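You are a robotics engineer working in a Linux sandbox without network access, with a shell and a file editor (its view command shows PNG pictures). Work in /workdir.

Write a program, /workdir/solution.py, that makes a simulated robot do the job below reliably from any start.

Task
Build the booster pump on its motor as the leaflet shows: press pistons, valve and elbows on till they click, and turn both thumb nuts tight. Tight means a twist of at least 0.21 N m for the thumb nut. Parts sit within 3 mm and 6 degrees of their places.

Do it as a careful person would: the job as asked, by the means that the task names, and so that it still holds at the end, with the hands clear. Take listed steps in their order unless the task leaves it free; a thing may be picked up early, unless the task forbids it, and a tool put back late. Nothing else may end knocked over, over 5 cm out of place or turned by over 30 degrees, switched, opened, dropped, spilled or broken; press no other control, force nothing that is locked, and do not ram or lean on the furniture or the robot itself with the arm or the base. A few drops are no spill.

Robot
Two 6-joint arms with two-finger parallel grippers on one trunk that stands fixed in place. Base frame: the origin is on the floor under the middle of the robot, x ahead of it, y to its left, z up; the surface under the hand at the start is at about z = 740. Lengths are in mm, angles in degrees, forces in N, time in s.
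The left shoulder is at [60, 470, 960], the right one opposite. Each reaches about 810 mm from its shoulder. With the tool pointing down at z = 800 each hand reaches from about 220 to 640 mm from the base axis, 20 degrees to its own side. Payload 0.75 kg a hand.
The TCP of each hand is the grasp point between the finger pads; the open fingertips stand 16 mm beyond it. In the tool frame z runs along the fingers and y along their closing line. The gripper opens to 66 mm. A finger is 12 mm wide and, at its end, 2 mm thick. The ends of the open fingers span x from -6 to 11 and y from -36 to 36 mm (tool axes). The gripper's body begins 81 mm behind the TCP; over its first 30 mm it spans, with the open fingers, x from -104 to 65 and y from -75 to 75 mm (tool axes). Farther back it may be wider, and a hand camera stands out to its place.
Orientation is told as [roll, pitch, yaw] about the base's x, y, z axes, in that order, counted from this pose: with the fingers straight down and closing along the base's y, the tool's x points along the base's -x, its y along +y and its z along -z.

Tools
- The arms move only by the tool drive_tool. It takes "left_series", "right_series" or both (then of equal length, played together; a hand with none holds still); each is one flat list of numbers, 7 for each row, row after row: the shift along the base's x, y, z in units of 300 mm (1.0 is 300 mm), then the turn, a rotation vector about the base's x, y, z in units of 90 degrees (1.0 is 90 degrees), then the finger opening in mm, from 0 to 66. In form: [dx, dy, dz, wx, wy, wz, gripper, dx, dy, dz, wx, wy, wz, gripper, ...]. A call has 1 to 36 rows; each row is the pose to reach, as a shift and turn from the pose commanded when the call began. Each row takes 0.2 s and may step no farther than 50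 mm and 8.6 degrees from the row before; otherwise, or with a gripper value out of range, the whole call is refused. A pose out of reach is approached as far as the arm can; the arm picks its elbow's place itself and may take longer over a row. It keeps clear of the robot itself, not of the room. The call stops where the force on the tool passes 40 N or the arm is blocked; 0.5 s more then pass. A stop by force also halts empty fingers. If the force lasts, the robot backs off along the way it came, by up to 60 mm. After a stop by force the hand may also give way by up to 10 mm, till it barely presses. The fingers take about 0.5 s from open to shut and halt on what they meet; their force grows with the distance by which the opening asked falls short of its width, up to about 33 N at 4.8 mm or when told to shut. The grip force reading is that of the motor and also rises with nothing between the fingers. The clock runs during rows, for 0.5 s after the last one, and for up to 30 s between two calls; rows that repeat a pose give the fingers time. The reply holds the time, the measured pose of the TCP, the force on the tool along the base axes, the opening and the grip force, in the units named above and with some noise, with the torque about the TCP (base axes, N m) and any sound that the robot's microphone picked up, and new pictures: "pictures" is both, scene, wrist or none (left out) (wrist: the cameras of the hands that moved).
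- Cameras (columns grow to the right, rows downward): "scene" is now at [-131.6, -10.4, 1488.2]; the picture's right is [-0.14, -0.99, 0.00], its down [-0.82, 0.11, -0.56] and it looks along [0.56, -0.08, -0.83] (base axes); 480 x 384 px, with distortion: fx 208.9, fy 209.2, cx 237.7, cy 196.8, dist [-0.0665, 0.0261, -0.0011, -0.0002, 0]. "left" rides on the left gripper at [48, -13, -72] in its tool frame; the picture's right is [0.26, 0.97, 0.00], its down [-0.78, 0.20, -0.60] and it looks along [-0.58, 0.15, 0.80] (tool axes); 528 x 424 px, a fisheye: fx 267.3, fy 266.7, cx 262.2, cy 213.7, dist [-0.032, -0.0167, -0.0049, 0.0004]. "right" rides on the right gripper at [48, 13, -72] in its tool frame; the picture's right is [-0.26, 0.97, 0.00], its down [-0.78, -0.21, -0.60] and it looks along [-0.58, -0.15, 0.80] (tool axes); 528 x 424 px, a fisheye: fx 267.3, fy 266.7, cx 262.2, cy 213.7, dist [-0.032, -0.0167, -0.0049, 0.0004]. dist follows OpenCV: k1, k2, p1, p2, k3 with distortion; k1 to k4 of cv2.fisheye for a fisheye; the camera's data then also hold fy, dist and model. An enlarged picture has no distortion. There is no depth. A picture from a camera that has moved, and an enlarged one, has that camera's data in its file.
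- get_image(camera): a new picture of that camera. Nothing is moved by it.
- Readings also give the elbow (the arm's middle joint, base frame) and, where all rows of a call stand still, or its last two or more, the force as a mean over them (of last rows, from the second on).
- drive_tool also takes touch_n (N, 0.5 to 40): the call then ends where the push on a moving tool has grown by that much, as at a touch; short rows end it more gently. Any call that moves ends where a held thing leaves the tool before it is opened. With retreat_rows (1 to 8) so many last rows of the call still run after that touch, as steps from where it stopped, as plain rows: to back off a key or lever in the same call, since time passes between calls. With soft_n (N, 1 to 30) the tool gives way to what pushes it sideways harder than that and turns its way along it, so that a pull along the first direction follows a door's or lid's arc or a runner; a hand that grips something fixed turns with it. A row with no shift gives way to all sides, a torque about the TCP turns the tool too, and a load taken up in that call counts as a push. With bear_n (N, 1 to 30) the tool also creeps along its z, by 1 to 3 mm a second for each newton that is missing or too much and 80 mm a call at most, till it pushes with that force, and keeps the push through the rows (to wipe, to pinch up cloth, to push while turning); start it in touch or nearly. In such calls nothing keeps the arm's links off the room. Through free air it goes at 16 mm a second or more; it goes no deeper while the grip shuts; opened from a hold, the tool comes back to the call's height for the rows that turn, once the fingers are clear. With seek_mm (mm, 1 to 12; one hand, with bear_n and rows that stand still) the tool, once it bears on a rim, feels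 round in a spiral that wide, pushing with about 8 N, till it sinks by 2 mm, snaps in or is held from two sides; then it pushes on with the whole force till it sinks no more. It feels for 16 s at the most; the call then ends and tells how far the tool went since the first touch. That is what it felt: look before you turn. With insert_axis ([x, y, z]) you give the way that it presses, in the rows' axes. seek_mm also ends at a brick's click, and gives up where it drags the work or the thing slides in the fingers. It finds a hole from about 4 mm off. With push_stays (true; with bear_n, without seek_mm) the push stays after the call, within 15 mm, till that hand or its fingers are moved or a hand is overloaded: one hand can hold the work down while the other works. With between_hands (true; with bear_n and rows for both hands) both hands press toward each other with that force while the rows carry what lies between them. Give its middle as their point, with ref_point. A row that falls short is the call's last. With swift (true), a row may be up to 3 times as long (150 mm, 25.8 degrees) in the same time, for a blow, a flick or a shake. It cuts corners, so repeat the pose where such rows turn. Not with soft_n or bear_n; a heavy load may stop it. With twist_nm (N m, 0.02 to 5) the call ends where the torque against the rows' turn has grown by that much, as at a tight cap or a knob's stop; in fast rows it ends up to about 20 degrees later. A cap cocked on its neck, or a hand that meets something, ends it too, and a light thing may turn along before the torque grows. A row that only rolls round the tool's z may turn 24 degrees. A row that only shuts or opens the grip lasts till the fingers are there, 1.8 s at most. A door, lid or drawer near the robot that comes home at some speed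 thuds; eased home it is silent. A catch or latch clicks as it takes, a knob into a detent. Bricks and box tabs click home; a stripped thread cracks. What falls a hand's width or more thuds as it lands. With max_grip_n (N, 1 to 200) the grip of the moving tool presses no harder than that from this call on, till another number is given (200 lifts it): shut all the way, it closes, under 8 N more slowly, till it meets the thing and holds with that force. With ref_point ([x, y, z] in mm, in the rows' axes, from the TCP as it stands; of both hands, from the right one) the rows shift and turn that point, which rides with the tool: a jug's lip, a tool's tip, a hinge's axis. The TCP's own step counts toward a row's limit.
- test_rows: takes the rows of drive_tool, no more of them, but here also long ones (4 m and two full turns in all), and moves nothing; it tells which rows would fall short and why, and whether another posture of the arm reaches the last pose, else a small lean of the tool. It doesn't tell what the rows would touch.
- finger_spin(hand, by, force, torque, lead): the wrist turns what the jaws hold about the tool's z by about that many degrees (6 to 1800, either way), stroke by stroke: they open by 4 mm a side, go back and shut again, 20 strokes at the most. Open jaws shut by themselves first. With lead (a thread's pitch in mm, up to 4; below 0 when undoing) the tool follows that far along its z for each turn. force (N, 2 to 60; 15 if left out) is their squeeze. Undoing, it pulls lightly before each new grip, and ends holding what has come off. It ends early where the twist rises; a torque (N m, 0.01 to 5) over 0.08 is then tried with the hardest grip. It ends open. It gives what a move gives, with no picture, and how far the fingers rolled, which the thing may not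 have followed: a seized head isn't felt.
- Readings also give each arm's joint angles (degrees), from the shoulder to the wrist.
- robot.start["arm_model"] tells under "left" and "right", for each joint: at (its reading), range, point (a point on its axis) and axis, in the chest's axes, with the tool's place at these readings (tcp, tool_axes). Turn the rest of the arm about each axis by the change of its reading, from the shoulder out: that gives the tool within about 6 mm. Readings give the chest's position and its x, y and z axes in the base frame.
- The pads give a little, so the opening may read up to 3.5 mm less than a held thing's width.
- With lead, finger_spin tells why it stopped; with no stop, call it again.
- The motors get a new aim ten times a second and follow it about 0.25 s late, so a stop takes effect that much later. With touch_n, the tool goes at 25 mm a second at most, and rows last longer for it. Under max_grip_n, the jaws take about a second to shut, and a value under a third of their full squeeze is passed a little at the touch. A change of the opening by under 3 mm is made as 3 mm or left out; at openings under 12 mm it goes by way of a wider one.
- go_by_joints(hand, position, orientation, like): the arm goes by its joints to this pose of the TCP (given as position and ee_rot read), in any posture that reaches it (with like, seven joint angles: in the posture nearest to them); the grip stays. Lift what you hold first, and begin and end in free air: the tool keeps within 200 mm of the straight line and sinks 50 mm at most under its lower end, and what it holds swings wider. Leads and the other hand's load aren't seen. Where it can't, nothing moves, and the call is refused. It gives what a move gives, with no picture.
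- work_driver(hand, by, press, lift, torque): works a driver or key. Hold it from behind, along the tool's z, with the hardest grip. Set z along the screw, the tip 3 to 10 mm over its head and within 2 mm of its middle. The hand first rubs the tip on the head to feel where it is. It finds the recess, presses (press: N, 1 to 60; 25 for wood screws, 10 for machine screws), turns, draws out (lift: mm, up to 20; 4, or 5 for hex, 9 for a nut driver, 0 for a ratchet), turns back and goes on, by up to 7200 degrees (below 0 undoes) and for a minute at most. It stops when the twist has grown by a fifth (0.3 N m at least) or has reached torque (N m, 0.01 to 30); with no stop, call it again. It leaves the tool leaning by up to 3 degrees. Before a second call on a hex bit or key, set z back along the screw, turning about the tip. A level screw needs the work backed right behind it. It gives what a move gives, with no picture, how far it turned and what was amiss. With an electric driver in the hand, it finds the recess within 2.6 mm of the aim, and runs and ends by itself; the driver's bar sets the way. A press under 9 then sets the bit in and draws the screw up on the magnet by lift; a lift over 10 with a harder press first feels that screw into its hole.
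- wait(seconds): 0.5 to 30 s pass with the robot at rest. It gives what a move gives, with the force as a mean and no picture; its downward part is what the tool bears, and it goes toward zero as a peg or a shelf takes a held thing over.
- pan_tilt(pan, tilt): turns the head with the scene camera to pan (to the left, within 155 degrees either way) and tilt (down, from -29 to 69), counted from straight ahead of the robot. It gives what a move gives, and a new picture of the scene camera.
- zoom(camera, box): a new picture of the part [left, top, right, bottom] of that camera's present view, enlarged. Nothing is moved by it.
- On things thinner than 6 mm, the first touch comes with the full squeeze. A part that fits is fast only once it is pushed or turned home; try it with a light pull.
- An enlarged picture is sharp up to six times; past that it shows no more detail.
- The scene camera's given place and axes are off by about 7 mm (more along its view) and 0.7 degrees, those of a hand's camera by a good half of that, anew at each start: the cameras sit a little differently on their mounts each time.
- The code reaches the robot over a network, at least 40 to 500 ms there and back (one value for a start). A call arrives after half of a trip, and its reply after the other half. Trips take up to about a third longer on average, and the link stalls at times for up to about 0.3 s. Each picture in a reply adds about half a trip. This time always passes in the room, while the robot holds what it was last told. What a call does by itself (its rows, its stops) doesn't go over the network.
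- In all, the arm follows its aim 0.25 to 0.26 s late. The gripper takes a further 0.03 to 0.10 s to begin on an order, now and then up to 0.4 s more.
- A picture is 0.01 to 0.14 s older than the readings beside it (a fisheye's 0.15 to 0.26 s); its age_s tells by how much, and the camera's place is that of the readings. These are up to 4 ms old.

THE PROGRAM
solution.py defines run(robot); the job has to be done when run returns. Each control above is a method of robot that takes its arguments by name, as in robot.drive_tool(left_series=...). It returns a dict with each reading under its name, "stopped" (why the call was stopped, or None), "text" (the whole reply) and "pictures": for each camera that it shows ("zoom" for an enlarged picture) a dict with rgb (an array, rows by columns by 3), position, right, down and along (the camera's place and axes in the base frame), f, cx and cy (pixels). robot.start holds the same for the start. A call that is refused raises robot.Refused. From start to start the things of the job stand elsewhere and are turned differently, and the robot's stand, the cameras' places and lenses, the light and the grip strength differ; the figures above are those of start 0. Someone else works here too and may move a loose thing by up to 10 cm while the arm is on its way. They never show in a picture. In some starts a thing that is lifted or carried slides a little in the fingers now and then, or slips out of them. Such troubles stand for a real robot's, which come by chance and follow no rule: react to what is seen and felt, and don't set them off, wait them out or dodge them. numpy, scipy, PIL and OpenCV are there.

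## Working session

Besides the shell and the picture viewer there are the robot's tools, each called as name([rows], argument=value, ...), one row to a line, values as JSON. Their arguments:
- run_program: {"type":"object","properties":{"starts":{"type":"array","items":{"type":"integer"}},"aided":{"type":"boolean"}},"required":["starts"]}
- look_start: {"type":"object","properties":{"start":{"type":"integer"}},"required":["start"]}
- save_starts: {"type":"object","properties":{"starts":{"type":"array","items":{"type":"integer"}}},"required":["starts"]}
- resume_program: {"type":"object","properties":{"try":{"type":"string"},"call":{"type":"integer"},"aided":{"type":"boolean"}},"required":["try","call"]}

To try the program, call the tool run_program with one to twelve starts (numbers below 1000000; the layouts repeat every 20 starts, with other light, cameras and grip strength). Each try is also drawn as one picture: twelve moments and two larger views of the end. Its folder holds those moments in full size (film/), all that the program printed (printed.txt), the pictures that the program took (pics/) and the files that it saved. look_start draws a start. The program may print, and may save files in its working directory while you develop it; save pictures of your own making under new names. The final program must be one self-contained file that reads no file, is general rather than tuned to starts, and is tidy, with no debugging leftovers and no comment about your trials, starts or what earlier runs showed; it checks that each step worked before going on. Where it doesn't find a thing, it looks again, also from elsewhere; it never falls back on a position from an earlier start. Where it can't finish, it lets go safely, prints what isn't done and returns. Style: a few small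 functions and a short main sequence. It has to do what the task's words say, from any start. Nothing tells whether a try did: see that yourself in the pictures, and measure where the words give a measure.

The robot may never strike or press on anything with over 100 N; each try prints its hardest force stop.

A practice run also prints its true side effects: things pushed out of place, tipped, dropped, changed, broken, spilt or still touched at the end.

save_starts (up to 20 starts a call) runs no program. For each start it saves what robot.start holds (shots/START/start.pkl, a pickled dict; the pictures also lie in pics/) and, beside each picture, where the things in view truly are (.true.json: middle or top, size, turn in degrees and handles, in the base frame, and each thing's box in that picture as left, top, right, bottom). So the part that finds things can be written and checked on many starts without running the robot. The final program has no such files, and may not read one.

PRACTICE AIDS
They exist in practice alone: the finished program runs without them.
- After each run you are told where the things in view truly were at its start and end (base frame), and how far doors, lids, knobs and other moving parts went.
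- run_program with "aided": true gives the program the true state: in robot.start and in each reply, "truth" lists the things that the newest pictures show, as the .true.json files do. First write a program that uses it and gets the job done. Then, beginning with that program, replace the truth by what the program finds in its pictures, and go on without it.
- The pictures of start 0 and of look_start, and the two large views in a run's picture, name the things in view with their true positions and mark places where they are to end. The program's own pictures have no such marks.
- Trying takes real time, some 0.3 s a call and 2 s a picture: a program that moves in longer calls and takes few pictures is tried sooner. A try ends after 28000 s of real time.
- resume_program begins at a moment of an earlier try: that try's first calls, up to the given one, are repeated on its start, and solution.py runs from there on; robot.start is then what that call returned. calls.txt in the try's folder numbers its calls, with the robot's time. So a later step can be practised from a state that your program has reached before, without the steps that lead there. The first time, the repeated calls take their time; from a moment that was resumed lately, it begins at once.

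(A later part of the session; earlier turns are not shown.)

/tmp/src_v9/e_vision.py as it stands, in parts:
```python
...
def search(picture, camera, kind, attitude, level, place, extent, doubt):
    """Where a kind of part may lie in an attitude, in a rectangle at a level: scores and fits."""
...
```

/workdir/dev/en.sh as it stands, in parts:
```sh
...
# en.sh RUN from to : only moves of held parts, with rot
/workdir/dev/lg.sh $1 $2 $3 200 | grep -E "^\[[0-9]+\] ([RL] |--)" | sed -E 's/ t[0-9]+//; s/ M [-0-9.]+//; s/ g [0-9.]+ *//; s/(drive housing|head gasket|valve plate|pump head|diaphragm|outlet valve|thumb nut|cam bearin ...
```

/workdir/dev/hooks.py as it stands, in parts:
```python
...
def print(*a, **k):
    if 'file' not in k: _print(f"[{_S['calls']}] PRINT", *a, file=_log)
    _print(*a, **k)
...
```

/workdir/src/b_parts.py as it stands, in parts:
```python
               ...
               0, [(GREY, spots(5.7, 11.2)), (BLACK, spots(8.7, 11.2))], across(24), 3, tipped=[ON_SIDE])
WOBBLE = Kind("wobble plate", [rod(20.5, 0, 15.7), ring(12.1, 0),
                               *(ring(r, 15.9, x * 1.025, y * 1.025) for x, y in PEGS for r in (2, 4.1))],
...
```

```bash
cd /workdir; cat > /tmp/s1.py <<'E'
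import re,glob,numpy as np
for f in sorted(glob.glob('/workdir/runs/04[013]_*/log.txt')):
    L=open(f).read().split('\n'); sh=[]
    for l in L:
        m=re.search(r'fit p\d+ (\w+) +motor +(ok |BAD) sh ([\d.]+) me ([-\d.]+) n (\d+)',l)
        if m and int(m[5])>230: sh.append((int(l[1:l.index(']')]),m[2].strip(),float(m[4])))
    print(f.split('/')[3], ' '.join(f"{int(s[2]*100)}{'' if s[1]=='ok' else '!'}" for s in sh))
E
python3 /tmp/s1.py
cat > /tmp/s2.py <<'E'
import re,glob,numpy as np
for f in sorted(glob.glob('/workdir/runs/04[013]_*/log.txt')):
    L=open(f).read().split('\n'); out=[]; cur=None; n=0; tgt=None
    for l in L:
        if '-- tighten' in l: out.append('\n   '); n=0
        m=re.search(r'\] nut \(([-\d. ]+)\)',l)
        if m: nz=float(m[1].split()[2])
        m=re.search(r'Fingers to \(([-\d. ]+)\)',l)
        if m: tgt=np.array(m[1].split(),float)
        m=re.search(r'([LR]) t\d+ n\d+ tips \(([-\d. ]+)\).* g ([\d.]+) q \(([-\d. ]+)\)',l)
        if m and "'max_grip_n': 6" in l: cur=[]; n+=1; t0=tgt
        if cur is not None and m:
            if float(m[3])>35:
                if n<=3: out.append(f"{m[1]} e{m[4].split()[2]} z{nz:.1f}["+' '.join(f'{c:.0f}' for c in cur)+'] ')
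                cur=None
            else: cur.append(np.array(m[2].split(),float)[2]-t0[2])
    print(f.split('/')[3], ''.join(out))
E
python3 /tmp/s2.py
```

```text
040_start63 86 68 74 80 67 76 81 81 80 80 81 82 85 82 84 82 81 81 83 84 83 82 85 84 84 82 80 80 78 86 71 82 76 90 89 77 77 81 80 75 78 77 78 76 78 78 84 80 79 84 81 80 76 55 82 79 79 22! 19! 22! 24! 21! 23! 23! 24! 25!
040_start66 91 77 75 82 71 82 83 87 81 84 87 88 87 81 84 86 86 90 81 84 86 85 85 82 83 78 77 74 77 80 81 77 82 91 88 78 81 84 79 85 79 79 81 84 73 78 78 81 79 83
040_start72 88 78 75 80 83 78 86 82 80 83 84 86 86 85 82 88 81 87 77 87 84 86 84 88 73 86 84 87 82 79 89 79 91 93 75 79 76 80 70 76 81 80 74 87 87 86 75 83 83 81 76 86 85 87 76 85 86 77 79 78 76 74 79 77 76 84 60 75 85 81 77 73 80 76 77
040_start79 88 69 64 66 77 87 88 87 87 79 81 84 87 81 85 84 88 89 90 85 81 84 84 87 85 85 84 83 84 76 81 85 87 86 73 75 75 76 73 72 76 76 77 82 82 74 73 81 71 74 68 71 70 70
041_start81 91 80 84 80 79 81 84 84 80
041_start86 92 70 75 80 77 82 86 87 84 83 86 81 81 83 79 82 85 90 82 86 86 87 86 87 87 77 76 79 80 79 83 81 82 80 81 79 75 76 79 78 78 83 82 78 78 82 80 72 77 68 75 81 81 80 79 80 77 78 75 76
041_start93 85 79 79 88 75 76 82 84 86
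041_start95 86 71 71 83 80 72 79 82 78 80 83 83 81 83 77 84 69 84 71 85 76 84 77 85 78 77 81 77 89 75 88 81 81 70 67 74 77 77 86 85 82 77 81 83 71 76 78 77 72 77 76 82 75 75 81 80 73 76 65 72 67 75 67 66 72 73 71 81 75 82 84 82 76 71 82 84 77 76 75 76 76 76 77 74
043_start121 89 80 91 78 75 78 80 80 76 85 90 92 90 90 92 86 82 90 89 93 77 88 84 89 86 85 82 70 89 77 86 74 80 83 77 83 83 81 85 33! 82 25! 28! 67 81 77 78 78 69 72 76 82 78 84 70 75 79 78 76 81 84 79 79 51 61 47! 49!
043_start125 82 70 79 80 74 75 80 79 84 81 82 84 82 81 69 82 66 82 81 85 85 85 86 88 85 87 75 80 81 81 83 80 82 76 75 75 76 68 71 76 75 73 83 78 69 80 72 83 77 77 79 79 81 78 75 79 54 46! 82 79 83 84 82 81
043_start130 88 78 78 82 79 77 80 88 80 82 80 83 84 84 79 84 86 85 60 84 77 84 48! 83 79 79 78 85 60 79 61 79 80 86 73 80 31! 81
043_start131 91 75 83 83 82 76 82 87 82 84 81 84 82 80 85 85 83 78 85 84 88 91 82 70 75 76 76 74 76 77 86 86 86 74 83 80 81 77 87 86 72 81 80 80 69 75 75 70 78 79 82 84 86 79 76 72 75 72 80
043_start135 86 79 75 81 81 73 69 84 81 84 81 84 86 85 76 86 80 88 77 89 79 87 76 87 74 86 80 88 81 87 78 89 77 88 82 90 78 86 79 90 82 73 90 70 89 72 89 78 84 77 83 82 82 86 79 81 89 88 77 80 75 83 85 79 90 90 87 80 89 88 77 78 73 56 72 87 76 77 83 77 72 88 66 90 59 67 90 81 82 76 80 81 79
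043_start138 87 70 76 80 76 87 86 88 89 76 79 81 80 78 82 80 81 89 79 84 84 89 83 88 78 69 84 79 85 82 86 76 70 82 83 78 69 81 81 80 68 71 70 68 84 73 72 85 85 73 80 83 85 71 66 75 71 70 73
040_start63 
   L e42 z64.7[-1 -1 2 6 6 2] L e42 z64.0[1 2 2 2 2 -1] L e43 z63.2[0 1] 
   
   
   
040_start66 
040_start72 
   R e42 z64.7[-1 -1 -0 -0] R e41 z64.0[-1 -2 -1 -1] R e42 z63.7[-3 -5 -2 -1] 
   R e40 z65.1[6 7 7] R e40 z64.9[0 -5 -3] R e39 z64.6[0 -4 -2] 
040_start79 
   R e70 z65.1[-3 -1 14] R e74 z64.9[-3 -3 4] R e63 z64.6[-1 -6] 
   R e44 z64.4[-0 3 -1 -0 5 3] R e44 z63.4[2 1 -1 3 3 -2] R e44 z62.6[1 -2 -2 1 6 5] 
041_start81 
041_start86 
   R e33 z64.9[0 -3 -1] R e33 z64.2[-0 -2 -1] R e35 z64.1[3 2 5] 
   R e30 z60.8[-2 -5 -3] R e29 z60.3[-4 -7 -6 -4 -3] 
   R e31 z64.6[6 6 3] R e32 z64.6[-4 -3 1] R e30 z64.3[1 -0 2] 
041_start93 
041_start95 
   R e35 z64.8[0 -2 -1] R e36 z64.7[5 4 4] R e36 z64.7[3 2 4] 
   R e33 z64.7[-5 -6 4] 
   
   
   
   
043_start121 
   R e42 z64.9[3 -3 -2] R e42 z64.8[-3 -3 4] R e43 z64.6[1 1 3] 
   L e52 z65.2[-2 1 -1 -1 -1 -1] L e51 z64.7[-0 0 0 0 2 -1] L e53 z64.0[-2 2 4 3 2 -3] 
043_start125 
   R e46 z64.8[2 3 4] R e47 z64.8[-1 -5 -3] R e46 z64.6[-4 -9 -7] 
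   L e37 z64.7[-3 -3 9] 
   
   
   
   
043_start130 
043_start131 
   R e67 z64.9[-3 -2 -1 -2 -2 -2] R e69 z63.8[1 1 1 -0 -1 -1] R e69 z62.9[0 5 5 -1 -1 -1] 
   R e43 z64.5[0 -0 4 4] R e44 z64.2[-0 0 2 2] R e43 z64.0[2 0 2 2] 
043_start135 
   R e44 z64.8[1 0 1] R e45 z65.0[2 2 3] R e44 z64.9[-1 -0 4] 
   R e46 z64.8[3 4 8] R e46 z64.6[1 -1 -0] R e45 z64.4[-2 -6 -4] 
043_start138 
   R e65 z64.8[-0 6 3 -0 -0 0] R e65 z64.1[1 3 2 -0 -3 -3] R e66 z63.6[0 5 4 1 1 -1] 
   R e40 z64.5[-0 -1 6 5] R e63 z64.0[-0 1] R e40 z63.9[4 3 4 4] 
```

```bash
cd /workdir; for r in 043_start130 043_start135; do echo == $r; awk '/==== step 1 /{p=1} /==== step 2 /{p=0} p' runs/$r/log.txt | grep -E "wobble plate to|GUIDED|-- (enter|press|slide)|PRINT|tips" | sed -E 's/ q \([^)]*\)//; s/ M [-0-9.]+//; s/ t[0-9]+ n[0-9]+//; s/wobble plate //; s/to \([-0-9.]+ [-0-9.]+ ([-0-9.]+)\)/z\1/; s/ g [0-9.]+ *//' | awk '/-- enter/{p=1} /GUIDED False/{print; p=0} p' | head -75; done
```

```text
== 043_start130
[87] -- enter
[88] R z866.8 err (-1.2 -0.3 -0.7) rot (-0.3 0.5 -0.1) F (0.9 -0.1 1.3)
[89] R z865.5 err (-0.2 -0.0 0.0) rot (-0.2 0.2 -0.0) F (0.7 -0.3 1.7)
[90] R z863.0 err (0.3 0.7 1.7) rot (0.0 -0.1 -0.0) F (-0.1 0.2 7.0)
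[91] R z864.5 err (0.1 0.2 0.3) rot (-0.2 0.0 -0.0) F (-0.6 -0.8 5.6)
[92] R z863.6 err (-0.0 0.1 1.2) rot (-0.3 0.1 -0.1) F (0.2 -0.3 6.9)
[93] R z864.6 err (-0.0 0.1 0.3) rot (-0.2 0.1 -0.1) F (0.0 -0.6 7.5)
[93] GUIDED False (0.0 0.1 1.4 -0.2 0.2 -0.1)
[102] -- enter
[103] R z869.6 err (0.0 0.3 4.8) rot (0.1 -0.4 0.1) F (-3.5 -5.2 -1.2)
[104] R z868.6 err (1.1 0.6 3.1) rot (0.2 -0.6 -0.4) F (-1.4 -1.7 -0.5)
[105] R z867.5 err (-2.0 -0.6 -0.8) rot (-0.2 0.1 -0.0) F (1.3 -0.1 0.7)
[106] R z865.5 err (-1.3 -0.6 -0.9) rot (-0.3 0.1 0.2) F (-4.5 -4.1 3.5)
[107] R z864.2 err (1.7 -0.3 -1.0) rot (-0.4 -0.4 -0.1) F (-2.9 -1.9 2.0)
[108] R z860.8 err (1.7 0.1 2.3) rot (-0.2 -0.2 0.0) F (-2.7 -1.6 6.1)
[109] R z862.7 err (1.6 0.1 0.5) rot (-0.2 -0.2 -0.1) F (-1.6 -3.2 4.5)
[110] R z861.7 err (1.0 -0.1 1.5) rot (-0.1 0.1 -0.3) F (0.2 -2.0 5.1)
[111] R z862.0 err (0.9 -0.1 1.0) rot (0.2 0.4 -0.1) F (-0.5 -1.3 5.5)
[112] R z862.2 err (0.9 -0.1 0.8) rot (0.2 0.4 -0.1) F (2.2 1.3 8.4)
[112] GUIDED False (0.9 -0.4 -0.5 0.3 0.3 -0.1)
[121] -- enter
[122] R z868.6 err (-0.8 0.0 0.6) rot (0.3 -0.2 0.2) F (3.0 3.5 -0.8)
[123] R z865.5 err (-0.7 0.5 3.4) rot (0.3 -0.4 -0.2) F (0.2 1.5 1.4)
[124] R z866.3 err (-0.9 0.5 1.8) rot (0.3 -0.4 -0.2) F (-1.4 -1.5 0.7)
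[125] R z865.5 err (-1.0 -0.0 1.8) rot (0.1 -0.3 -0.0) F (-4.6 -4.3 -1.1)
[126] R z865.5 err (-0.6 0.7 1.3) rot (0.2 -0.6 0.1) F (-0.6 0.3 1.0)
[127] R z865.5 err (-0.5 0.7 0.9) rot (0.1 -0.6 0.2) F (-1.8 -1.5 1.4)
[128] R z865.5 err (-0.8 0.5 -0.1) rot (0.1 -0.6 0.2) F (-1.9 -0.7 0.8)
[129] R z865.2 err (-0.7 0.5 -0.1) rot (0.1 -0.6 0.2) F (-1.8 -0.3 0.7)
[130] R z864.8 err (-1.0 0.3 -0.4) rot (0.0 -0.5 0.2) F (-2.5 0.2 0.6)
[131] R z864.1 err (-0.9 0.6 0.1) rot (-0.0 -0.8 -0.1) F (-4.0 -0.7 1.2)
[132] R z863.9 err (-0.9 0.6 0.1) rot (-0.0 -0.8 -0.1) F (-2.9 -1.2 1.4)
[133] R z863.7 err (-0.7 0.7 -0.6) rot (-0.3 -1.0 0.1) F (-4.8 -3.4 0.9)
[134] R z860.6 err (-0.6 0.8 2.4) rot (-0.3 -1.1 0.1) F (-2.5 -0.7 5.9)
[135] R z863.5 err (-0.5 0.7 -0.5) rot (-0.3 -1.1 0.0) F (1.5 5.2 3.7)
[136] R z862.0 err (-0.1 0.5 0.5) rot (-0.3 -1.2 0.0) F (-4.2 0.8 6.3)
[137] R z863.2 err (-0.5 -0.1 -0.7) rot (-0.5 -1.3 -0.1) F (-1.1 3.5 -0.6)
[137] GUIDED False (0.7 -0.3 -1.0 -0.9 -1.0 -0.1)
[146] -- enter
[147] R z868.5 err (-0.3 -1.4 -2.7) rot (-0.6 0.4 0.1) F (-5.0 -5.1 -0.7)
[148] R z865.5 err (0.9 0.1 -1.3) rot (-0.3 0.2 0.1) F (-0.2 -1.0 4.3)
[149] R z863.9 err (0.5 -0.2 0.4) rot (-0.3 0.3 -0.2) F (-1.1 -2.4 0.6)
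[150] R z861.8 err (0.4 -0.2 2.5) rot (-0.3 0.3 -0.3) F (-4.0 -5.0 -0.1)
[151] R z861.8 err (0.4 -0.2 2.4) rot (-0.2 0.5 -0.0) F (-3.2 -5.7 3.0)
[152] R z862.6 err (0.8 0.0 1.2) rot (-0.1 0.4 0.1) F (-1.0 -1.5 7.9)
[153] R z865.6 err (0.2 -0.6 -0.8) rot (-0.2 0.7 0.1) F (-1.8 -5.1 -1.4)
[154] R z862.3 err (0.6 0.1 1.2) rot (0.0 0.6 -0.1) F (-1.4 -3.6 8.1)
[154] GUIDED False (1.0 1.1 -0.1 0.2 0.5 -0.1)
[163] -- enter
[164] R z867.6 err (1.1 -1.1 4.1) rot (0.1 0.2 -0.3) F (0.9 1.0 -0.7)
[165] R z867.8 err (1.3 -0.7 2.2) rot (0.2 0.2 -0.0) F (1.6 2.5 1.8)
[166] R z865.7 err (1.1 -1.0 2.2) rot (0.3 0.3 -0.1) F (0.2 -1.5 0.8)
[167] R z865.5 err (1.0 -0.6 1.9) rot (0.5 0.5 -0.0) F (1.9 0.2 2.1)
[168] R z865.5 err (0.8 -0.9 -0.1) rot (0.4 0.6 -0.1) F (0.5 -0.6 1.3)
[169] R z865.2 err (0.5 -0.9 -0.8) rot (0.6 0.8 -0.2) F (1.8 -1.0 1.4)
[170] R z864.1 err (0.5 -0.9 -0.8) rot (0.5 0.9 -0.2) F (0.6 -2.7 0.8)
[171] R z860.8 err (0.4 -0.6 1.7) rot (0.6 1.0 -0.0) F (-1.6 -3.4 4.6)
[172] R z860.6 err (0.6 -0.2 1.5) rot (0.8 1.0 -0.0) F (1.0 -1.7 5.6)
[173] R z860.9 err (0.6 -0.2 1.2) rot (0.8 1.0 -0.0) F (-1.1 -3.3 5.5)
[174] R z860.9 err (0.5 -0.2 1.3) rot (0.8 1.0 -0.0) F (-0.8 -6.3 6.4)
[175] R z861.5 err (0.5 -0.1 0.5) rot (0.8 1.0 -0.0) F (1.9 -3.1 8.0)
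[176] R z862.5 err (-0.1 -0.6 -0.4) rot (0.7 1.2 -0.0) F (2.5 -1.5 -1.9)
[177] R z859.6 err (0.5 0.6 1.7) rot (0.8 0.9 -0.1) F (1.4 -2.9 12.7)
[177] GUIDED False (-0.4 0.8 -2.2 1.1 0.6 -0.1)
[187] -- enter
[188] R z869.3 err (1.2 0.9 4.3) rot (0.4 -0.1 0.1) F (-0.1 0.4 7.7)
[189] R z874.5 err (0.2 -0.6 -0.6) rot (-0.0 0.2 -0.1) F (0.8 0.4 3.2)
[190] R z871.7 err (1.1 0.5 1.7) rot (0.3 -0.2 -0.1) F (-0.2 -0.8 7.1)
[191] R z873.9 err (-0.2 -1.3 -0.4) rot (-0.2 0.1 0.2) F (1.5 1.6 4.9)
[192] R z872.4 err (0.4 0.1 0.8) rot (0.3 -0.1 0.0) F (-2.5 -1.7 5.2)
[192] GUIDED False (0.0 -1.1 9.7 0.2 -0.2 0.0)
== 043_start135
[96] -- enter
[97] R z867.6 err (-1.3 0.1 -0.5) rot (0.0 0.7 0.1) F (2.5 2.5 0.5)
[98] R z865.6 err (-0.2 0.0 1.5) rot (-0.0 0.3 0.2) F (0.1 0.1 0.8)
[99] R z864.6 err (0.6 0.6 2.9) rot (0.2 0.1 0.2) F (1.4 0.5 1.9)
[100] R z865.6 err (-0.4 -0.9 -1.0) rot (-0.1 0.4 -0.1) F (0.5 0.3 0.4)
[101] R z864.2 err (-0.9 -1.3 0.0) rot (-0.3 0.6 -0.1) F (-4.2 -4.0 1.3)
[102] R z863.9 err (-0.4 0.4 0.2) rot (0.1 0.4 -0.0) F (-4.2 -2.9 0.7)
[103] R z861.6 err (0.9 0.9 1.1) rot (0.2 0.2 0.0) F (-2.5 -1.3 1.1)
[104] R z860.3 err (1.0 0.9 2.5) rot (0.2 0.2 0.0) F (1.1 1.4 5.3)
[105] R z861.9 err (0.8 0.6 0.9) rot (0.0 0.1 0.1) F (-1.1 -0.1 4.0)
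[106] R z861.0 err (0.3 0.3 1.6) rot (-0.1 0.3 0.1) F (2.3 1.8 6.1)
[107] R z862.4 err (-0.1 0.3 0.3) rot (-0.1 0.4 0.1) F (-0.4 -0.6 3.0)
[108] R z860.2 err (-0.0 0.3 2.5) rot (-0.1 0.4 0.2) F (-2.7 -2.6 3.8)
[109] R z860.8 err (-0.0 0.3 1.9) rot (-0.1 0.4 0.1) F (-3.7 -1.9 5.8)
[109] GUIDED False (0.1 0.2 -0.8 0.1 0.4 0.1)
[118] -- enter
[119] R z865.7 err (-0.5 -0.1 4.4) rot (0.4 -0.2 0.2) F (-0.8 -1.9 -0.9)
[120] R z865.7 err (0.4 0.1 4.9) rot (0.6 -0.4 0.0) F (-2.5 -2.4 -0.6)
[121] R z866.4 err (0.5 0.2 3.7) rot (0.6 -0.4 -0.2) F (-2.9 -2.3 1.8)
[122] R z867.6 err (0.3 0.1 -0.5) rot (0.3 -0.5 -0.1) F (1.8 0.1 1.0)
[123] R z864.7 err (-0.5 -0.2 0.3) rot (0.2 -0.4 -0.1) F (-2.6 -2.8 0.3)
[124] R z862.5 err (-0.3 -0.4 1.3) rot (0.2 -0.3 -0.1) F (-1.4 -1.1 0.8)
[125] R z861.3 err (0.0 -0.1 1.8) rot (0.2 -0.3 -0.1) F (-4.6 -4.6 3.7)
[126] R z860.8 err (0.6 0.5 2.0) rot (0.3 -0.4 0.2) F (-5.2 -5.6 4.9)
[127] R z861.3 err (0.6 0.4 1.5) rot (0.2 -0.3 0.3) F (-2.8 -2.0 3.2)
[128] R z860.3 err (0.6 0.4 2.4) rot (0.1 -0.3 0.3) F (-1.2 0.3 6.2)
[129] R z862.1 err (0.8 0.5 0.2) rot (0.2 -0.3 -0.0) F (1.4 1.2 10.1)
[130] R z864.5 err (0.5 0.2 -2.2) rot (0.4 -0.1 0.0) F (3.6 4.0 5.0)
[131] R z860.9 err (0.5 -0.0 1.2) rot (0.4 -0.1 0.0) F (2.1 2.6 9.7)
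[131] GUIDED False (0.4 -0.3 -1.4 0.3 -0.3 0.0)
[140] -- enter
[141] R z868.2 err (-0.3 0.6 3.8) rot (0.0 -0.6 0.0) F (4.0 2.9 4.0)
[142] R z870.8 err (-0.5 0.5 1.2) rot (0.1 -0.5 -0.0) F (1.0 0.6 1.7)
[143] R z869.1 err (-0.8 -0.3 -0.1) rot (0.1 -0.5 0.1) F (-2.1 -1.9 -0.3)
[144] R z865.5 err (-0.9 -0.3 3.4) rot (-0.0 -0.5 0.2) F (-4.9 -3.5 0.6)
[145] R z865.5 err (-0.7 -0.2 1.9) rot (-0.0 -0.5 0.0) F (-4.2 -2.4 0.0)
[146] R z865.5 err (-0.5 0.8 0.3) rot (-0.1 -0.7 -0.0) F (-3.8 -2.6 1.4)
[147] R z865.5 err (-0.5 0.8 0.1) rot (-0.1 -0.7 -0.0) F (-4.0 -2.3 2.2)
[148] R z865.4 err (-0.4 0.9 0.1) rot (-0.1 -0.7 -0.0) F (-4.3 -2.6 2.7)
[149] R z865.2 err (-0.4 0.4 -0.4) rot (-0.2 -0.7 -0.1) F (-4.3 -3.1 0.3)
[150] R z862.3 err (-0.3 0.9 -0.4) rot (-0.4 -0.7 -0.0) F (-4.5 -3.2 4.5)
[151] R z859.9 err (-0.1 1.0 1.8) rot (-0.4 -0.8 -0.1) F (-5.9 -3.3 6.6)
[152] R z861.2 err (-0.3 0.9 0.5) rot (-0.4 -0.7 -0.1) F (-2.4 -0.4 6.5)
[153] R z861.0 err (-0.2 0.9 0.5) rot (-0.4 -0.7 -0.1) F (-1.2 1.0 6.0)
[153] GUIDED False (1.3 0.3 -2.0 -0.7 -0.4 -0.1)
[164] -- enter
[165] R z865.6 err (0.1 -1.2 3.7) rot (0.3 -0.0 0.1) F (-0.5 -0.7 0.3)
[166] R z865.6 err (0.1 -1.0 0.7) rot (0.3 0.1 0.1) F (-1.5 -1.7 1.0)
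[167] R z865.6 err (0.4 -0.3 0.6) rot (0.4 0.0 0.1) F (0.7 -0.7 1.5)
[168] R z863.7 err (0.4 -0.4 0.4) rot (0.5 -0.0 0.1) F (1.8 1.0 0.3)
[169] R z861.6 err (0.1 -0.4 -0.0) rot (0.5 0.2 0.0) F (-4.1 -4.6 0.7)
[170] R z859.1 err (0.2 -0.4 2.4) rot (0.5 0.2 -0.1) F (-1.9 -3.6 3.5)
[171] R z859.0 err (0.3 0.0 2.1) rot (0.6 0.2 -0.0) F (-5.4 -6.1 6.5)
[172] R z860.7 err (0.4 0.0 0.4) rot (0.6 0.2 -0.0) F (-3.4 -3.8 7.4)
[173] R z861.4 err (0.4 -0.0 -0.3) rot (0.5 0.3 -0.0) F (0.1 -1.3 7.1)
[173] GUIDED False (1.0 0.8 -2.5 0.6 0.0 -0.1)
[183] -- enter
[184] R z868.0 err (0.6 0.3 4.3) rot (0.2 -0.2 0.0) F (-0.9 -1.3 0.4)
[185] R z868.6 err (0.4 0.6 3.6) rot (0.2 -0.2 0.1) F (0.3 0.4 1.0)
[186] R z869.1 err (1.3 -0.5 -0.9) rot (0.2 -0.1 -0.4) F (-2.5 -1.3 0.4)
[187] R z865.6 err (0.6 -0.7 -0.6) rot (-0.1 0.1 -0.2) F (-2.4 -1.8 0.4)
[188] R z864.7 err (0.7 -0.6 -0.8) rot (-0.1 0.1 -0.1) F (-0.2 -1.1 -0.3)
[189] R z863.6 err (0.6 -0.5 0.2) rot (0.1 0.4 0.1) F (0.0 -0.3 -0.2)
[190] R z863.5 err (0.6 -0.5 0.2) rot (0.0 0.3 0.2) F (0.5 -0.5 -0.5)
[191] R z863.4 err (0.5 -0.5 0.2) rot (0.1 0.4 0.3) F (2.2 0.0 0.2)
[192] R z863.3 err (0.6 -0.6 0.2) rot (0.2 0.4 -0.1) F (0.4 -0.1 -0.1)
[193] R z861.0 err (0.5 -0.7 1.4) rot (0.1 0.6 -0.1) F (-0.3 -3.7 0.8)
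[194] R z859.9 err (0.7 -0.5 2.0) rot (0.1 0.6 -0.2) F (-3.0 -5.7 3.2)
[195] R z859.6 err (0.8 -0.1 2.2) rot (0.1 0.7 -0.1) F (1.3 -1.2 4.0)
[196] R z860.2 err (1.0 0.4 1.3) rot (0.3 0.5 0.1) F (1.8 -1.1 7.1)
[197] R z862.0 err (0.7 0.1 -0.5) rot (0.2 0.6 0.2) F (6.0 3.5 3.2)
[198] R z859.2 err (0.7 0.1 2.1) rot (0.3 0.6 0.1) F (5.1 3.3 8.7)
[199] R z863.0 err (0.3 -0.4 -1.6) rot (0.3 0.8 0.0) F (8.6 5.8 4.5)
[199] GUIDED False (-0.9 0.1 -2.2 0.7 0.6 0.0)
[210] -- enter
```

```bash
cd /workdir; cat > /tmp/s3.py <<'E'
import re,glob,numpy as np,sys
step=sys.argv[1].split(',')
for f in sorted(glob.glob('/workdir/runs/04[013]_*/log.txt')):
  L=open(f).read().split('\n')
  for st in step:
    on=False; out=[]; g=False; z0=None; last=None
    for l in L:
        if f'==== step {st} ' in l: on=True
        elif '==== ' in l: on=False
        if not on: continue
        m=re.search(r'GUIDED (\w+) .*\(([-\d. ]+)\)',l)
        if m:
            v=np.array(m[2].split(),float); out.append(f"{m[1][0]}{v[2]:.1f}/{last[1]:.0f}N"); g=m[1]=='True'; z0=last[0]-v[2]; t0=None
            continue
        m=re.search(r' to \(([-\d. ]+)\) err \(([-\d. ]+)\).* F \(([-\d. ]+)\)',l)
        if m:
            last=(float(m[1].split()[2])+float(m[2].split()[2]),float(m[3].split()[2]))
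            if g and 'Fingers' not in l: out.append(f'{last[0]-z0:.1f}:{last[1]:.0f}')
        m=re.search(r'tips \(([-\d. ]+)\) F \(([-\d. ]+)\)',l)
        if m and g:
            z=float(m[1].split()[2]); t0=z if t0 is None else t0; out.append(f'[{z-t0:.1f}:{float(m[2].split()[2]):.0f}]')
        if '-- let_go' in l: g=False
    if out: print(f.split('/')[3][4:].replace('start',''),st,' '.join(out))
E
python3 /tmp/s3.py 1; echo; python3 /tmp/s3.py 0
```

```text
63 1 T-4.9/-0N -7.8:2 [0.0:1]
66 1 T-3.7/1N -3.7:1 -7.1:2 -7.1:3 -7.6:7 [0.0:-0]
72 1 F-0.3/6N F-1.0/5N T-2.7/9N -3.6:10 [0.0:9] [-0.1:12] [-0.1:14] [-3.7:18] [-3.4:0]
79 1 T-2.8/8N [0.0:6] [-0.1:12] [-2.1:14] [-2.2:15] [-4.7:19] [-4.5:-2]
86 1 T-3.2/1N -6.4:0 -8.0:9 [0.0:0]
95 1 F-1.0/6N T-2.8/3N -2.9:2 -3.5:10 [0.0:4] [-0.4:12] [-1.0:13] [-4.8:16] [-4.7:1]
121 1 T-5.0/-1N -7.7:8 [0.0:1]
125 1 T-4.4/1N -7.1:5 -7.3:10 [0.0:6]
130 1 F1.4/8N F-0.5/8N F-1.0/-1N F-0.1/8N F-2.2/13N F9.7/5N
131 1 T-4.2/1N -6.7:6 -6.7:12 [0.0:8] [0.1:7] [0.1:10] [0.1:19] [0.1:20] [0.1:23] [-0.3:36] [-0.6:2]
135 1 F-0.8/6N F-1.4/10N F-2.0/6N F-2.5/7N F-2.2/4N T-2.6/3N -2.8:8 [0.0:7] [0.0:6] [0.0:12] [-0.1:14] [-1.6:19] [-2.9:20] [-4.5:28] [-4.3:5]
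138 1 T-3.0/1N -7.8:3 [0.0:-1]

63 0 T-2.6/1N -8.5:4 -8.6:7 [0.0:8] [0.1:5] [0.0:10] [-1.1:16] [-1.0:1]
66 0 T-3.2/1N -5.0:3 -6.1:9 [0.0:7] [-0.3:6] [-2.2:12] [-3.9:16] [-4.2:3]
72 0 T-5.9/2N -7.9:1 -9.1:2 -9.2:6 -9.7:12 [0.0:-1]
79 0 T-2.5/2N -2.7:1 -8.2:3 -10.1:11 [0.0:-0]
86 0 T-4.0/2N -7.7:1 -9.1:2 -9.2:6 -9.2:7 -9.3:12 [0.0:12] [0.1:11] [0.1:11] [-1.0:16] [-1.4:3]
95 0 T-4.1/1N -10.2:3 [0.0:-1]
121 0 F0.0/6N T-2.8/4N -7.1:1 -9.1:2 -10.0:7 [0.0:5]
125 0 T-4.7/2N -9.3:3 -9.6:11 [0.0:6]
130 0 T-3.0/-0N -9.2:4 -9.5:9 [0.0:9] [0.0:3] [-0.1:13] [-0.5:17] [-0.2:3]
131 0 T-2.7/0N -6.6:1 -9.7:9 [0.0:2] [0.0:10] [0.0:14] [0.0:18] [-0.2:19] [-0.3:5]
135 0 T-2.7/-0N -7.2:0 -8.1:1 -9.6:6 -9.7:11 [0.0:10] [0.2:5] [0.1:14] [0.1:19] [0.0:23] [0.2:-0]
138 0 T-3.4/-0N -7.0:1 -10.1:6 [0.0:-0]
```

```bash
cd /workdir; python3 /tmp/s3.py 4,5,6,7,9,12,13,14,15 | awk '{s=$1" "$2":"; for(i=3;i<=NF;i++) if ($i ~ /^[TF]/) s=s" "$i; print s}' | awk '{k=$1; if (k!=p) printf "\n%s ", k; p=k; $1=""; printf "%s |", $0}' | sed -E 's/T-[0-9.]+\/-?[0-9]+N/T/g'
```

```text
63  4: T | 5: T | 6: T | 7: T | 9: T | 12: T |
66  4: T | 5: T | 6: T | 7: T | 9: T |
72  4: T | 5: T | 6: T | 7: T | 9: T | 12: T | 13: T | 14: T | 15: T |
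79  4: T | 5: T | 6: T | 7: T | 9: T | 12: T | 13: T | 14: T | 15: T |
86  4: T | 5: T | 6: T | 7: T | 9: T | 12: T | 13: T | 14: T | 15: T |
95  4: T | 5: T | 6: T | 7: T | 9: T | 12: T | 13: T |
121  4: T | 5: T | 6: T | 7: T | 9: T | 12: T | 13: T | 14: T | 15: T |
125  4: T | 5: T | 6: T | 7: T | 9: T | 12: T | 13: F-1.2/8N F-0.6/5N F-0.3/6N F-0.8/5N F-0.4/6N F0.1/6N T |
131  4: T | 5: T | 6: T | 7: T | 9: T | 12: T | 13: T | 14: T | 15: T |
135  4: T | 5: T | 6: T | 7: T | 9: T | 12: T | 13: T | 14: T | 15: T |
138  4: T | 5: T | 6: T | 7: T | 9: T | 12: T | 13: T | 14: T | 15: T |
```

```bash
cd /workdir; grep -E "==== (step|check)|      motor|      elbow" runs/043_start121/log.txt | tail -18; awk '/==== step 14 /{p=1} p' runs/043_start121/log.txt | sed -E 's/ q \([^)]*\)//; s/ t[0-9]+ n[0-9]+//; s/ sd \(.*//; s/to \([-0-9.]+ [-0-9.]+ ([-0-9.]+)\)/z\1/' | awk '/-- bring_over/{p=1} /==== step/{p=0} p' | cut -c1-130 | grep -v "\]       " | head -130
```

```text
[510] ==== step 11 pump head t768
[562] ==== checkpoint 12 real 1002s
[562]       motor (418.6 18.0 851.3 -0.1 -0.1 149.9)
[562] ==== step 12 thumb nut t845
[908] ==== checkpoint 13 real 2152s
[908]       motor (418.6 17.9 851.5 -0.2 -0.0 150.0)
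[908] ==== step 13 thumb nut t1405
[1113] ==== checkpoint 14 real 2807s
[1113]       motor (413.7 18.1 851.6 -0.2 -0.0 149.8)
[1113] ==== step 14 elbow t1807
[1160] ==== checkpoint 15 real 2902s
[1160]       motor (412.3 16.0 851.6 -0.2 -0.0 148.9)
[1160]       elbow (-1.4 -16.6 64.5 0.1 -0.0 -0.4)
[1160] ==== step 15 elbow t1876
[1199] ==== checkpoint 16 real 2994s
[1199]       motor (411.9 15.6 851.6 -0.1 0.0 148.5)
[1199]       elbow (-1.4 -16.8 64.6 0.1 -0.0 0.0)
[1199]       elbow (0.6 16.9 64.2 0.1 0.0 0.5)
[1124] -- bring_over
[1125]   fit p1125 right elbow         ok  sh 0.73 me 0.73 n 219 d (0.3 0.2 -0.3 0.2 -0.2 -0.5)
[1126] R elbow z802.0 err (-0.3 -0.3 -0.7) rot (0.1 0.0 0.0) F (0.5 -0.2 -1.4) M 0.0 g 36.5 
[1128] R elbow z955.3 err (3.4 2.2 6.0) rot (2.3 -0.3 0.8) F (-3.5 -3.8 -2.2) M 0.03 g 36.5 
[1129]   fit p1129 left  motor         ok  sh 0.56 me 0.51 n 333 d (-2.7 -3.1 0.0 0.2 -0.0 -0.8)
[1130] R elbow z955.3 err (-0.0 0.2 2.3) rot (0.3 0.2 -0.4) F (-3.3 -6.0 -2.8) M -0.01 g 36.5 
[1130] -- line_up
[1131] R elbow z944.3 err (0.9 1.1 1.9) rot (0.1 -0.1 0.1) F (2.0 2.7 -0.3) M 0.0 g 36.5 
[1131] -- measure
[1133]   fit p1132 right elbow         ok  sh 0.79 me 0.79 n 230 d (-0.2 0.2 0.0 -0.1 -0.3 0.9)
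[1133]   fit p1132 right pump head     BAD sh 0.32 me 0.27 n 274 d (0.3 -2.6 -0.7 0.1 0.1 -0.4)
[1133]   fit p1132 right motor         BAD sh 0.35 me 0.34 n 56 d (0.5 0.6 0.1 -0.1 0.0 0.1)
[1133]   fit p1133 left  elbow         ok  sh 0.77 me 0.75 n 187 d (1.3 1.2 0.2 -0.3 0.2 -0.1)
[1133]   fit p1133 left  pump head     BAD sh 0.47 me 0.40 n 292 d (-0.5 -0.9 1.1 -0.1 0.1 -0.5)
[1133]   fit p1133 left  motor         BAD sh 0.45 me 0.44 n 40 d (-0.4 -0.3 -0.2 0.0 -0.0 -0.1)
[1134] R elbow z936.3 err (-0.5 -0.8 -7.0) rot (-0.5 0.0 0.1) F (4.3 5.0 1.1) M 0.03 g 36.5 
[1135] R elbow z936.3 err (-0.3 -0.2 -4.9) rot (-0.2 -0.1 0.1) F (2.7 4.0 -1.9) M 0.02 g 36.5 
[1136] R elbow z936.3 err (-0.3 -0.1 -2.5) rot (-0.1 -0.2 0.1) F (1.3 0.0 -1.9) M 0.03 g 36.5 
[1136] -- measure
[1138]   fit p1137 right elbow         ok  sh 0.78 me 0.77 n 230 d (-0.2 -0.3 0.3 0.1 -0.0 0.0)
[1138]   fit p1137 right pump head     BAD sh 0.44 me 0.39 n 252 d (-1.9 -1.3 0.4 0.1 -0.0 -0.3)
[1138]   fit p1137 right motor         BAD sh 0.26 me 0.24 n 37 d (1.0 1.0 0.3 -0.1 -0.0 -0.1)
[1138]   fit p1138 left  elbow         ok  sh 0.74 me 0.73 n 185 d (0.3 0.5 0.3 -0.1 0.0 -0.2)
[1138]   fit p1138 left  pump head     BAD sh 0.39 me 0.35 n 293 d (-1.1 -0.7 0.5 -0.0 0.1 -0.4)
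[1138]   fit p1138 left  motor         ok  sh 0.60 me 0.59 n 25 d (-0.5 -0.5 -0.1 0.0 -0.0 -0.1)
[1138] -- enter
[1139] R elbow z931.3 err (-0.6 -0.2 4.2) rot (-0.1 -0.1 0.1) F (-0.3 -0.7 0.1) M 0.01 g 36.5 
[1140] R elbow z932.6 err (0.7 1.0 3.5) rot (0.1 -0.3 -0.4) F (0.4 -0.3 0.1) M -0.01 g 36.5 
[1141] R elbow z933.4 err (0.3 0.6 2.6) rot (-0.1 -0.3 0.0) F (-1.1 0.1 -0.1) M 0.01 g 36.5 
[1142] R elbow z933.0 err (-0.3 -0.0 1.3) rot (-0.2 -0.2 0.0) F (0.9 1.7 0.4) M 0.01 g 36.5 
[1143] R elbow z931.3 err (0.1 0.3 3.1) rot (-0.2 -0.3 0.0) F (0.7 0.6 1.3) M 0.0 g 36.5 
[1144] R elbow z931.3 err (0.3 -0.5 0.2) rot (-0.5 -0.3 0.1) F (-2.7 -3.5 -0.8) M 0.0 g 36.5 
[1145] R elbow z929.0 err (-0.8 0.1 1.1) rot (-0.5 0.1 0.0) F (-2.3 -3.4 0.4) M -0.01 g 36.5 
[1146] R elbow z929.8 err (-0.9 0.3 -0.5) rot (-0.5 0.1 0.0) F (-0.8 -0.2 0.6) M 0.0 g 36.5 
[1147] R elbow z926.8 err (0.8 0.6 2.6) rot (-0.3 -0.1 0.0) F (-3.0 -3.6 1.6) M 0.02 g 36.5 
[1148] R elbow z929.1 err (0.0 -1.8 -1.0) rot (-1.0 0.3 0.0) F (-3.0 -3.0 0.4) M 0.01 g 36.5 
[1149] R elbow z925.6 err (1.2 -1.1 -0.1) rot (-0.5 0.6 -0.3) F (-0.8 -2.8 2.4) M -0.1 g 36.5 
[1149] GUIDED True elbow (-1.6 0.3 -3.8 0.8 -0.3 -0.3)
[1149] -- slide
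[1150] R elbow z920.7 err (1.5 -1.0 -2.7) rot (-0.1 -0.1 -0.1) F (2.4 2.3 5.4) M -0.07 g 36.5 
[1150] -- press
[1151] R tips (416.0 36.9 940.3) F (-1.5 -3.6 2.8) M -0.04 g 36.5 
[1152] R tips (416.0 36.8 940.2) F (-1.1 -2.5 5.8) M -0.05 g 36.5 
[1153] R tips (415.8 36.8 939.5) F (-1.3 -2.1 12.2) M -0.06 g 36.5 
[1154] R tips (415.8 36.8 939.0) F (-4.0 -5.0 12.1) M -0.03 g 36.5 
[1155] KEY heard snap
[1155] R tips (415.7 36.7 938.5) F (-2.5 -3.8 18.7) M 0.06 g 36.5 
[1156] R tips (415.4 36.5 938.7) F (-0.2 0.1 -0.5) M 0.04 g 36.5 
[1156] -- let_go
[1157] R tips (415.3 36.3 938.5) F (0.1 1.2 0.0) M -0.01 g 41.4 {'max_grip_n': 200}
[1158] R Fingers z968.5 err (-1.6 -1.8 -5.5) rot (-0.6 0.6 -0.1) F (-0.9 -1.7 -1.1) M -0.02 g 41.4 
[1158] felt True
[1158] -- measure
[1160]   fit p1159 right elbow         ok  sh 0.78 me 0.76 n 270 d (0.7 -2.6 -0.5 0.3 -0.1 -0.6)
[1160]   fit p1159 right pump head     BAD sh 0.47 me 0.45 n 118 d (-1.4 0.3 -0.3 0.0 -0.1 -0.2)
[1160]   fit p1159 right motor         BAD sh 0.00 me 0.00 n 10 d (0.0 -0.0 0.0 0.0 0.0 0.0)
[1160]   fit p1160 left  elbow         ok  sh 0.76 me 0.75 n 282 d (0.5 -0.9 -0.0 -0.3 0.1 0.1)
[1160]   fit p1160 left  pump head     BAD sh 0.50 me 0.47 n 220 d (-0.9 -0.8 0.2 -0.0 0.0 -0.3)
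[1160]   fit p1160 left  motor         BAD sh 0.00 me 0.00 n 10 d (0.0 -0.0 -0.0 0.0 0.0 0.0)
[1160] SEAT elbow 1 (-1.0 1.1 0.6 0.0 -0.2 -0.3)
[1160] ==== checkpoint 15 real 2902s
[1170] -- bring_over
[1171]   fit p1171 right elbow         ok  sh 0.73 me 0.72 n 225 d (0.5 -0.5 -0.5 0.4 -0.1 1.2)
[1172] R elbow z802.0 err (-0.1 -0.7 -1.1) rot (-0.4 0.3 -0.2) F (-0.5 0.8 -1.9) M -0.02 g 36.5 
[1174] R elbow z969.7 err (3.8 4.6 7.4) rot (2.9 -0.1 1.1) F (1.8 2.3 2.0) M 0.02 g 36.5 
[1175]   fit p1175 left  motor         ok  sh 0.62 me 0.61 n 321 d (-0.6 0.0 -0.5 0.0 -0.1 -0.2)
[1176] R elbow z955.4 err (-0.3 0.8 2.4) rot (0.4 -0.1 0.2) F (0.3 -0.6 1.1) M 0.01 g 36.5 
[1176] -- line_up
[1177] R elbow z944.4 err (0.1 -0.4 -2.7) rot (-0.1 -0.0 -0.3) F (1.3 1.5 1.0) M 0.03 g 36.5 
[1177] -- measure
[1179]   fit p1178 right elbow         ok  sh 0.71 me 0.71 n 224 d (-0.0 0.3 -0.1 -0.2 -0.4 -0.3)
[1179]   fit p1178 right pump head     BAD sh 0.46 me 0.43 n 183 d (-1.9 -0.4 -0.7 0.1 -0.1 -0.2)
[1179]   fit p1178 right motor         BAD sh 0.48 me 0.47 n 244 d (-1.0 -0.9 -0.4 0.1 -0.0 -0.1)
[1179]   fit p1179 left  elbow         ok  sh 0.88 me 0.86 n 197 d (1.0 0.6 -0.2 -0.4 0.3 -0.3)
[1179]   fit p1179 left  pump head     BAD sh 0.50 me 0.48 n 228 d (-0.7 -0.6 0.1 -0.1 0.0 -0.2)
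[1179]   fit p1179 left  motor         ok  sh 0.66 me 0.65 n 32 d (-0.2 0.1 -0.2 0.0 -0.0 -0.0)
[1180] R elbow z936.3 err (-0.6 0.2 2.8) rot (0.2 0.2 -0.1) F (0.3 0.5 0.8) M -0.02 g 36.5 
[1180] -- measure
[1182]   fit p1181 right elbow         ok  sh 0.79 me 0.78 n 223 d (-0.1 -0.1 0.0 0.1 -0.1 0.1)
[1182]   fit p1181 right pump head     BAD sh 0.48 me 0.44 n 165 d (-1.3 -0.0 -0.3 0.1 -0.1 -0.2)
[1182]   fit p1181 right motor         BAD sh 0.49 me 0.49 n 244 d (-0.3 -0.5 -0.1 0.1 0.1 -0.0)
[1182]   fit p1182 left  elbow         ok  sh 0.89 me 0.89 n 195 d (0.2 -0.2 -0.0 -0.2 0.1 -0.1)
[1182]   fit p1182 left  pump head     BAD sh 0.48 me 0.43 n 225 d (-0.8 -0.5 0.3 -0.1 0.0 -0.1)
[1182]   fit p1182 left  motor         ok  sh 0.66 me 0.65 n 32 d (-0.2 -0.0 -0.1 0.0 -0.0 -0.0)
[1182] -- enter
[1183] R elbow z934.8 err (1.1 -0.1 0.9) rot (-0.3 -0.1 0.2) F (-0.3 -0.5 2.2) M 0.02 g 36.5 
[1184] R elbow z931.5 err (-0.9 -1.2 -2.1) rot (-0.9 0.7 0.2) F (-2.0 -1.6 -0.6) M -0.02 g 36.5 
[1185] R elbow z929.1 err (-1.6 -0.9 -1.8) rot (-1.0 0.8 0.3) F (-3.6 -4.6 -1.3) M 0.04 g 36.5 
[1186] R elbow z924.8 err (-1.1 0.9 1.0) rot (-0.7 0.6 -0.3) F (-1.2 -2.3 3.1) M -0.07 g 36.5 
[1186] GUIDED True elbow (1.4 -0.2 -3.5 0.9 -0.1 -0.3)
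[1186] -- slide
[1187] R elbow z920.9 err (-0.6 1.5 -1.8) rot (-0.2 0.0 0.4) F (2.1 3.6 4.7) M 0.0 g 36.5 
[1188] R elbow z917.9 err (-0.5 1.6 1.0) rot (-0.1 -0.1 0.4) F (1.2 2.9 5.3) M -0.04 g 36.5 
[1189] R elbow z914.9 err (-0.6 1.5 2.8) rot (0.2 -0.3 0.4) F (-0.7 -0.1 8.4) M -0.03 g 36.5 
[1189] -- press
[1190] R tips (395.1 7.8 940.9) F (-1.6 -3.9 7.8) M -0.08 g 36.5 
[1191] R tips (395.1 7.8 940.6) F (0.3 0.4 11.6) M -0.06 g 36.5 
[1192] R tips (395.1 7.8 940.3) F (-3.1 -2.9 14.7) M -0.02 g 36.5 
[1193] R tips (394.9 7.6 939.8) F (0.1 1.3 16.1) M 0.0 g 36.5 
[1194] KEY heard snap
[1194] R tips (394.6 6.9 939.1) F (-0.8 -1.2 24.0) M 0.04 g 36.5 
[1195] R tips (394.1 6.3 939.0) F (-1.1 -1.5 2.7) M 0.03 g 36.5 
[1195] -- let_go
[1196] R tips (394.1 6.3 938.9) F (-1.2 -2.7 -0.6) M 0.0 g 41.4 {'max_grip_n': 200}
[1197] R Fingers z968.9 err (-1.3 -1.4 -3.3) rot (-0.7 0.6 0.1) F (-3.5 -4.8 -0.8) M -0.01 g 41.4 
[1197] felt True
[1197] -- measure
[1199]   fit p1198 right elbow         ok  sh 0.80 me 0.79 n 262 d (-1.4 -0.5 -0.8 0.4 -0.1 0.2)
[1199]   fit p1198 right pump head     BAD sh 0.31 me 0.31 n 133 d (0.2 -0.6 -0.0 0.0 0.0 -0.0)
[1199]   fit p1198 right motor         BAD sh 0.42 me 0.41 n 168 d (0.4 -0.6 -0.2 0.0 0.1 -0.0)
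[1199]   fit p1199 left  elbow         ok  sh 0.79 me 0.78 n 308 d (0.1 -0.4 0.4 -0.3 0.0 0.2)
[1199]   fit p1199 left  pump head     ok  sh 0.56 me 0.51 n 141 d (0.3 -0.6 1.2 -0.1 0.1 -0.3)
[1199]   fit p1199 left  motor         BAD sh 0.00 me 0.00 n 10 d (0.0 0.0 0.0 -0.0 0.0 0.0)
[1199] SEAT elbow 1 (0.8 0.5 -0.8 0.1 -0.1 0.5)
[1199] ==== checkpoint 16 real 2994s
[1199] -- stand_back
[1200] L Fingers z990.0 err (-2.6 -5.3 0.2) rot (-0.9 0.1 -1.3) F (-3.3 -0.8 -1.4) M -0.02 g 65.5 
[1201] R Fingers z990.0 err (0.8 -0.7 4.1) rot (-0.1 -1.0 0.2) F (2.7 0.0 1.0) M -0.03 g 65.9 
```

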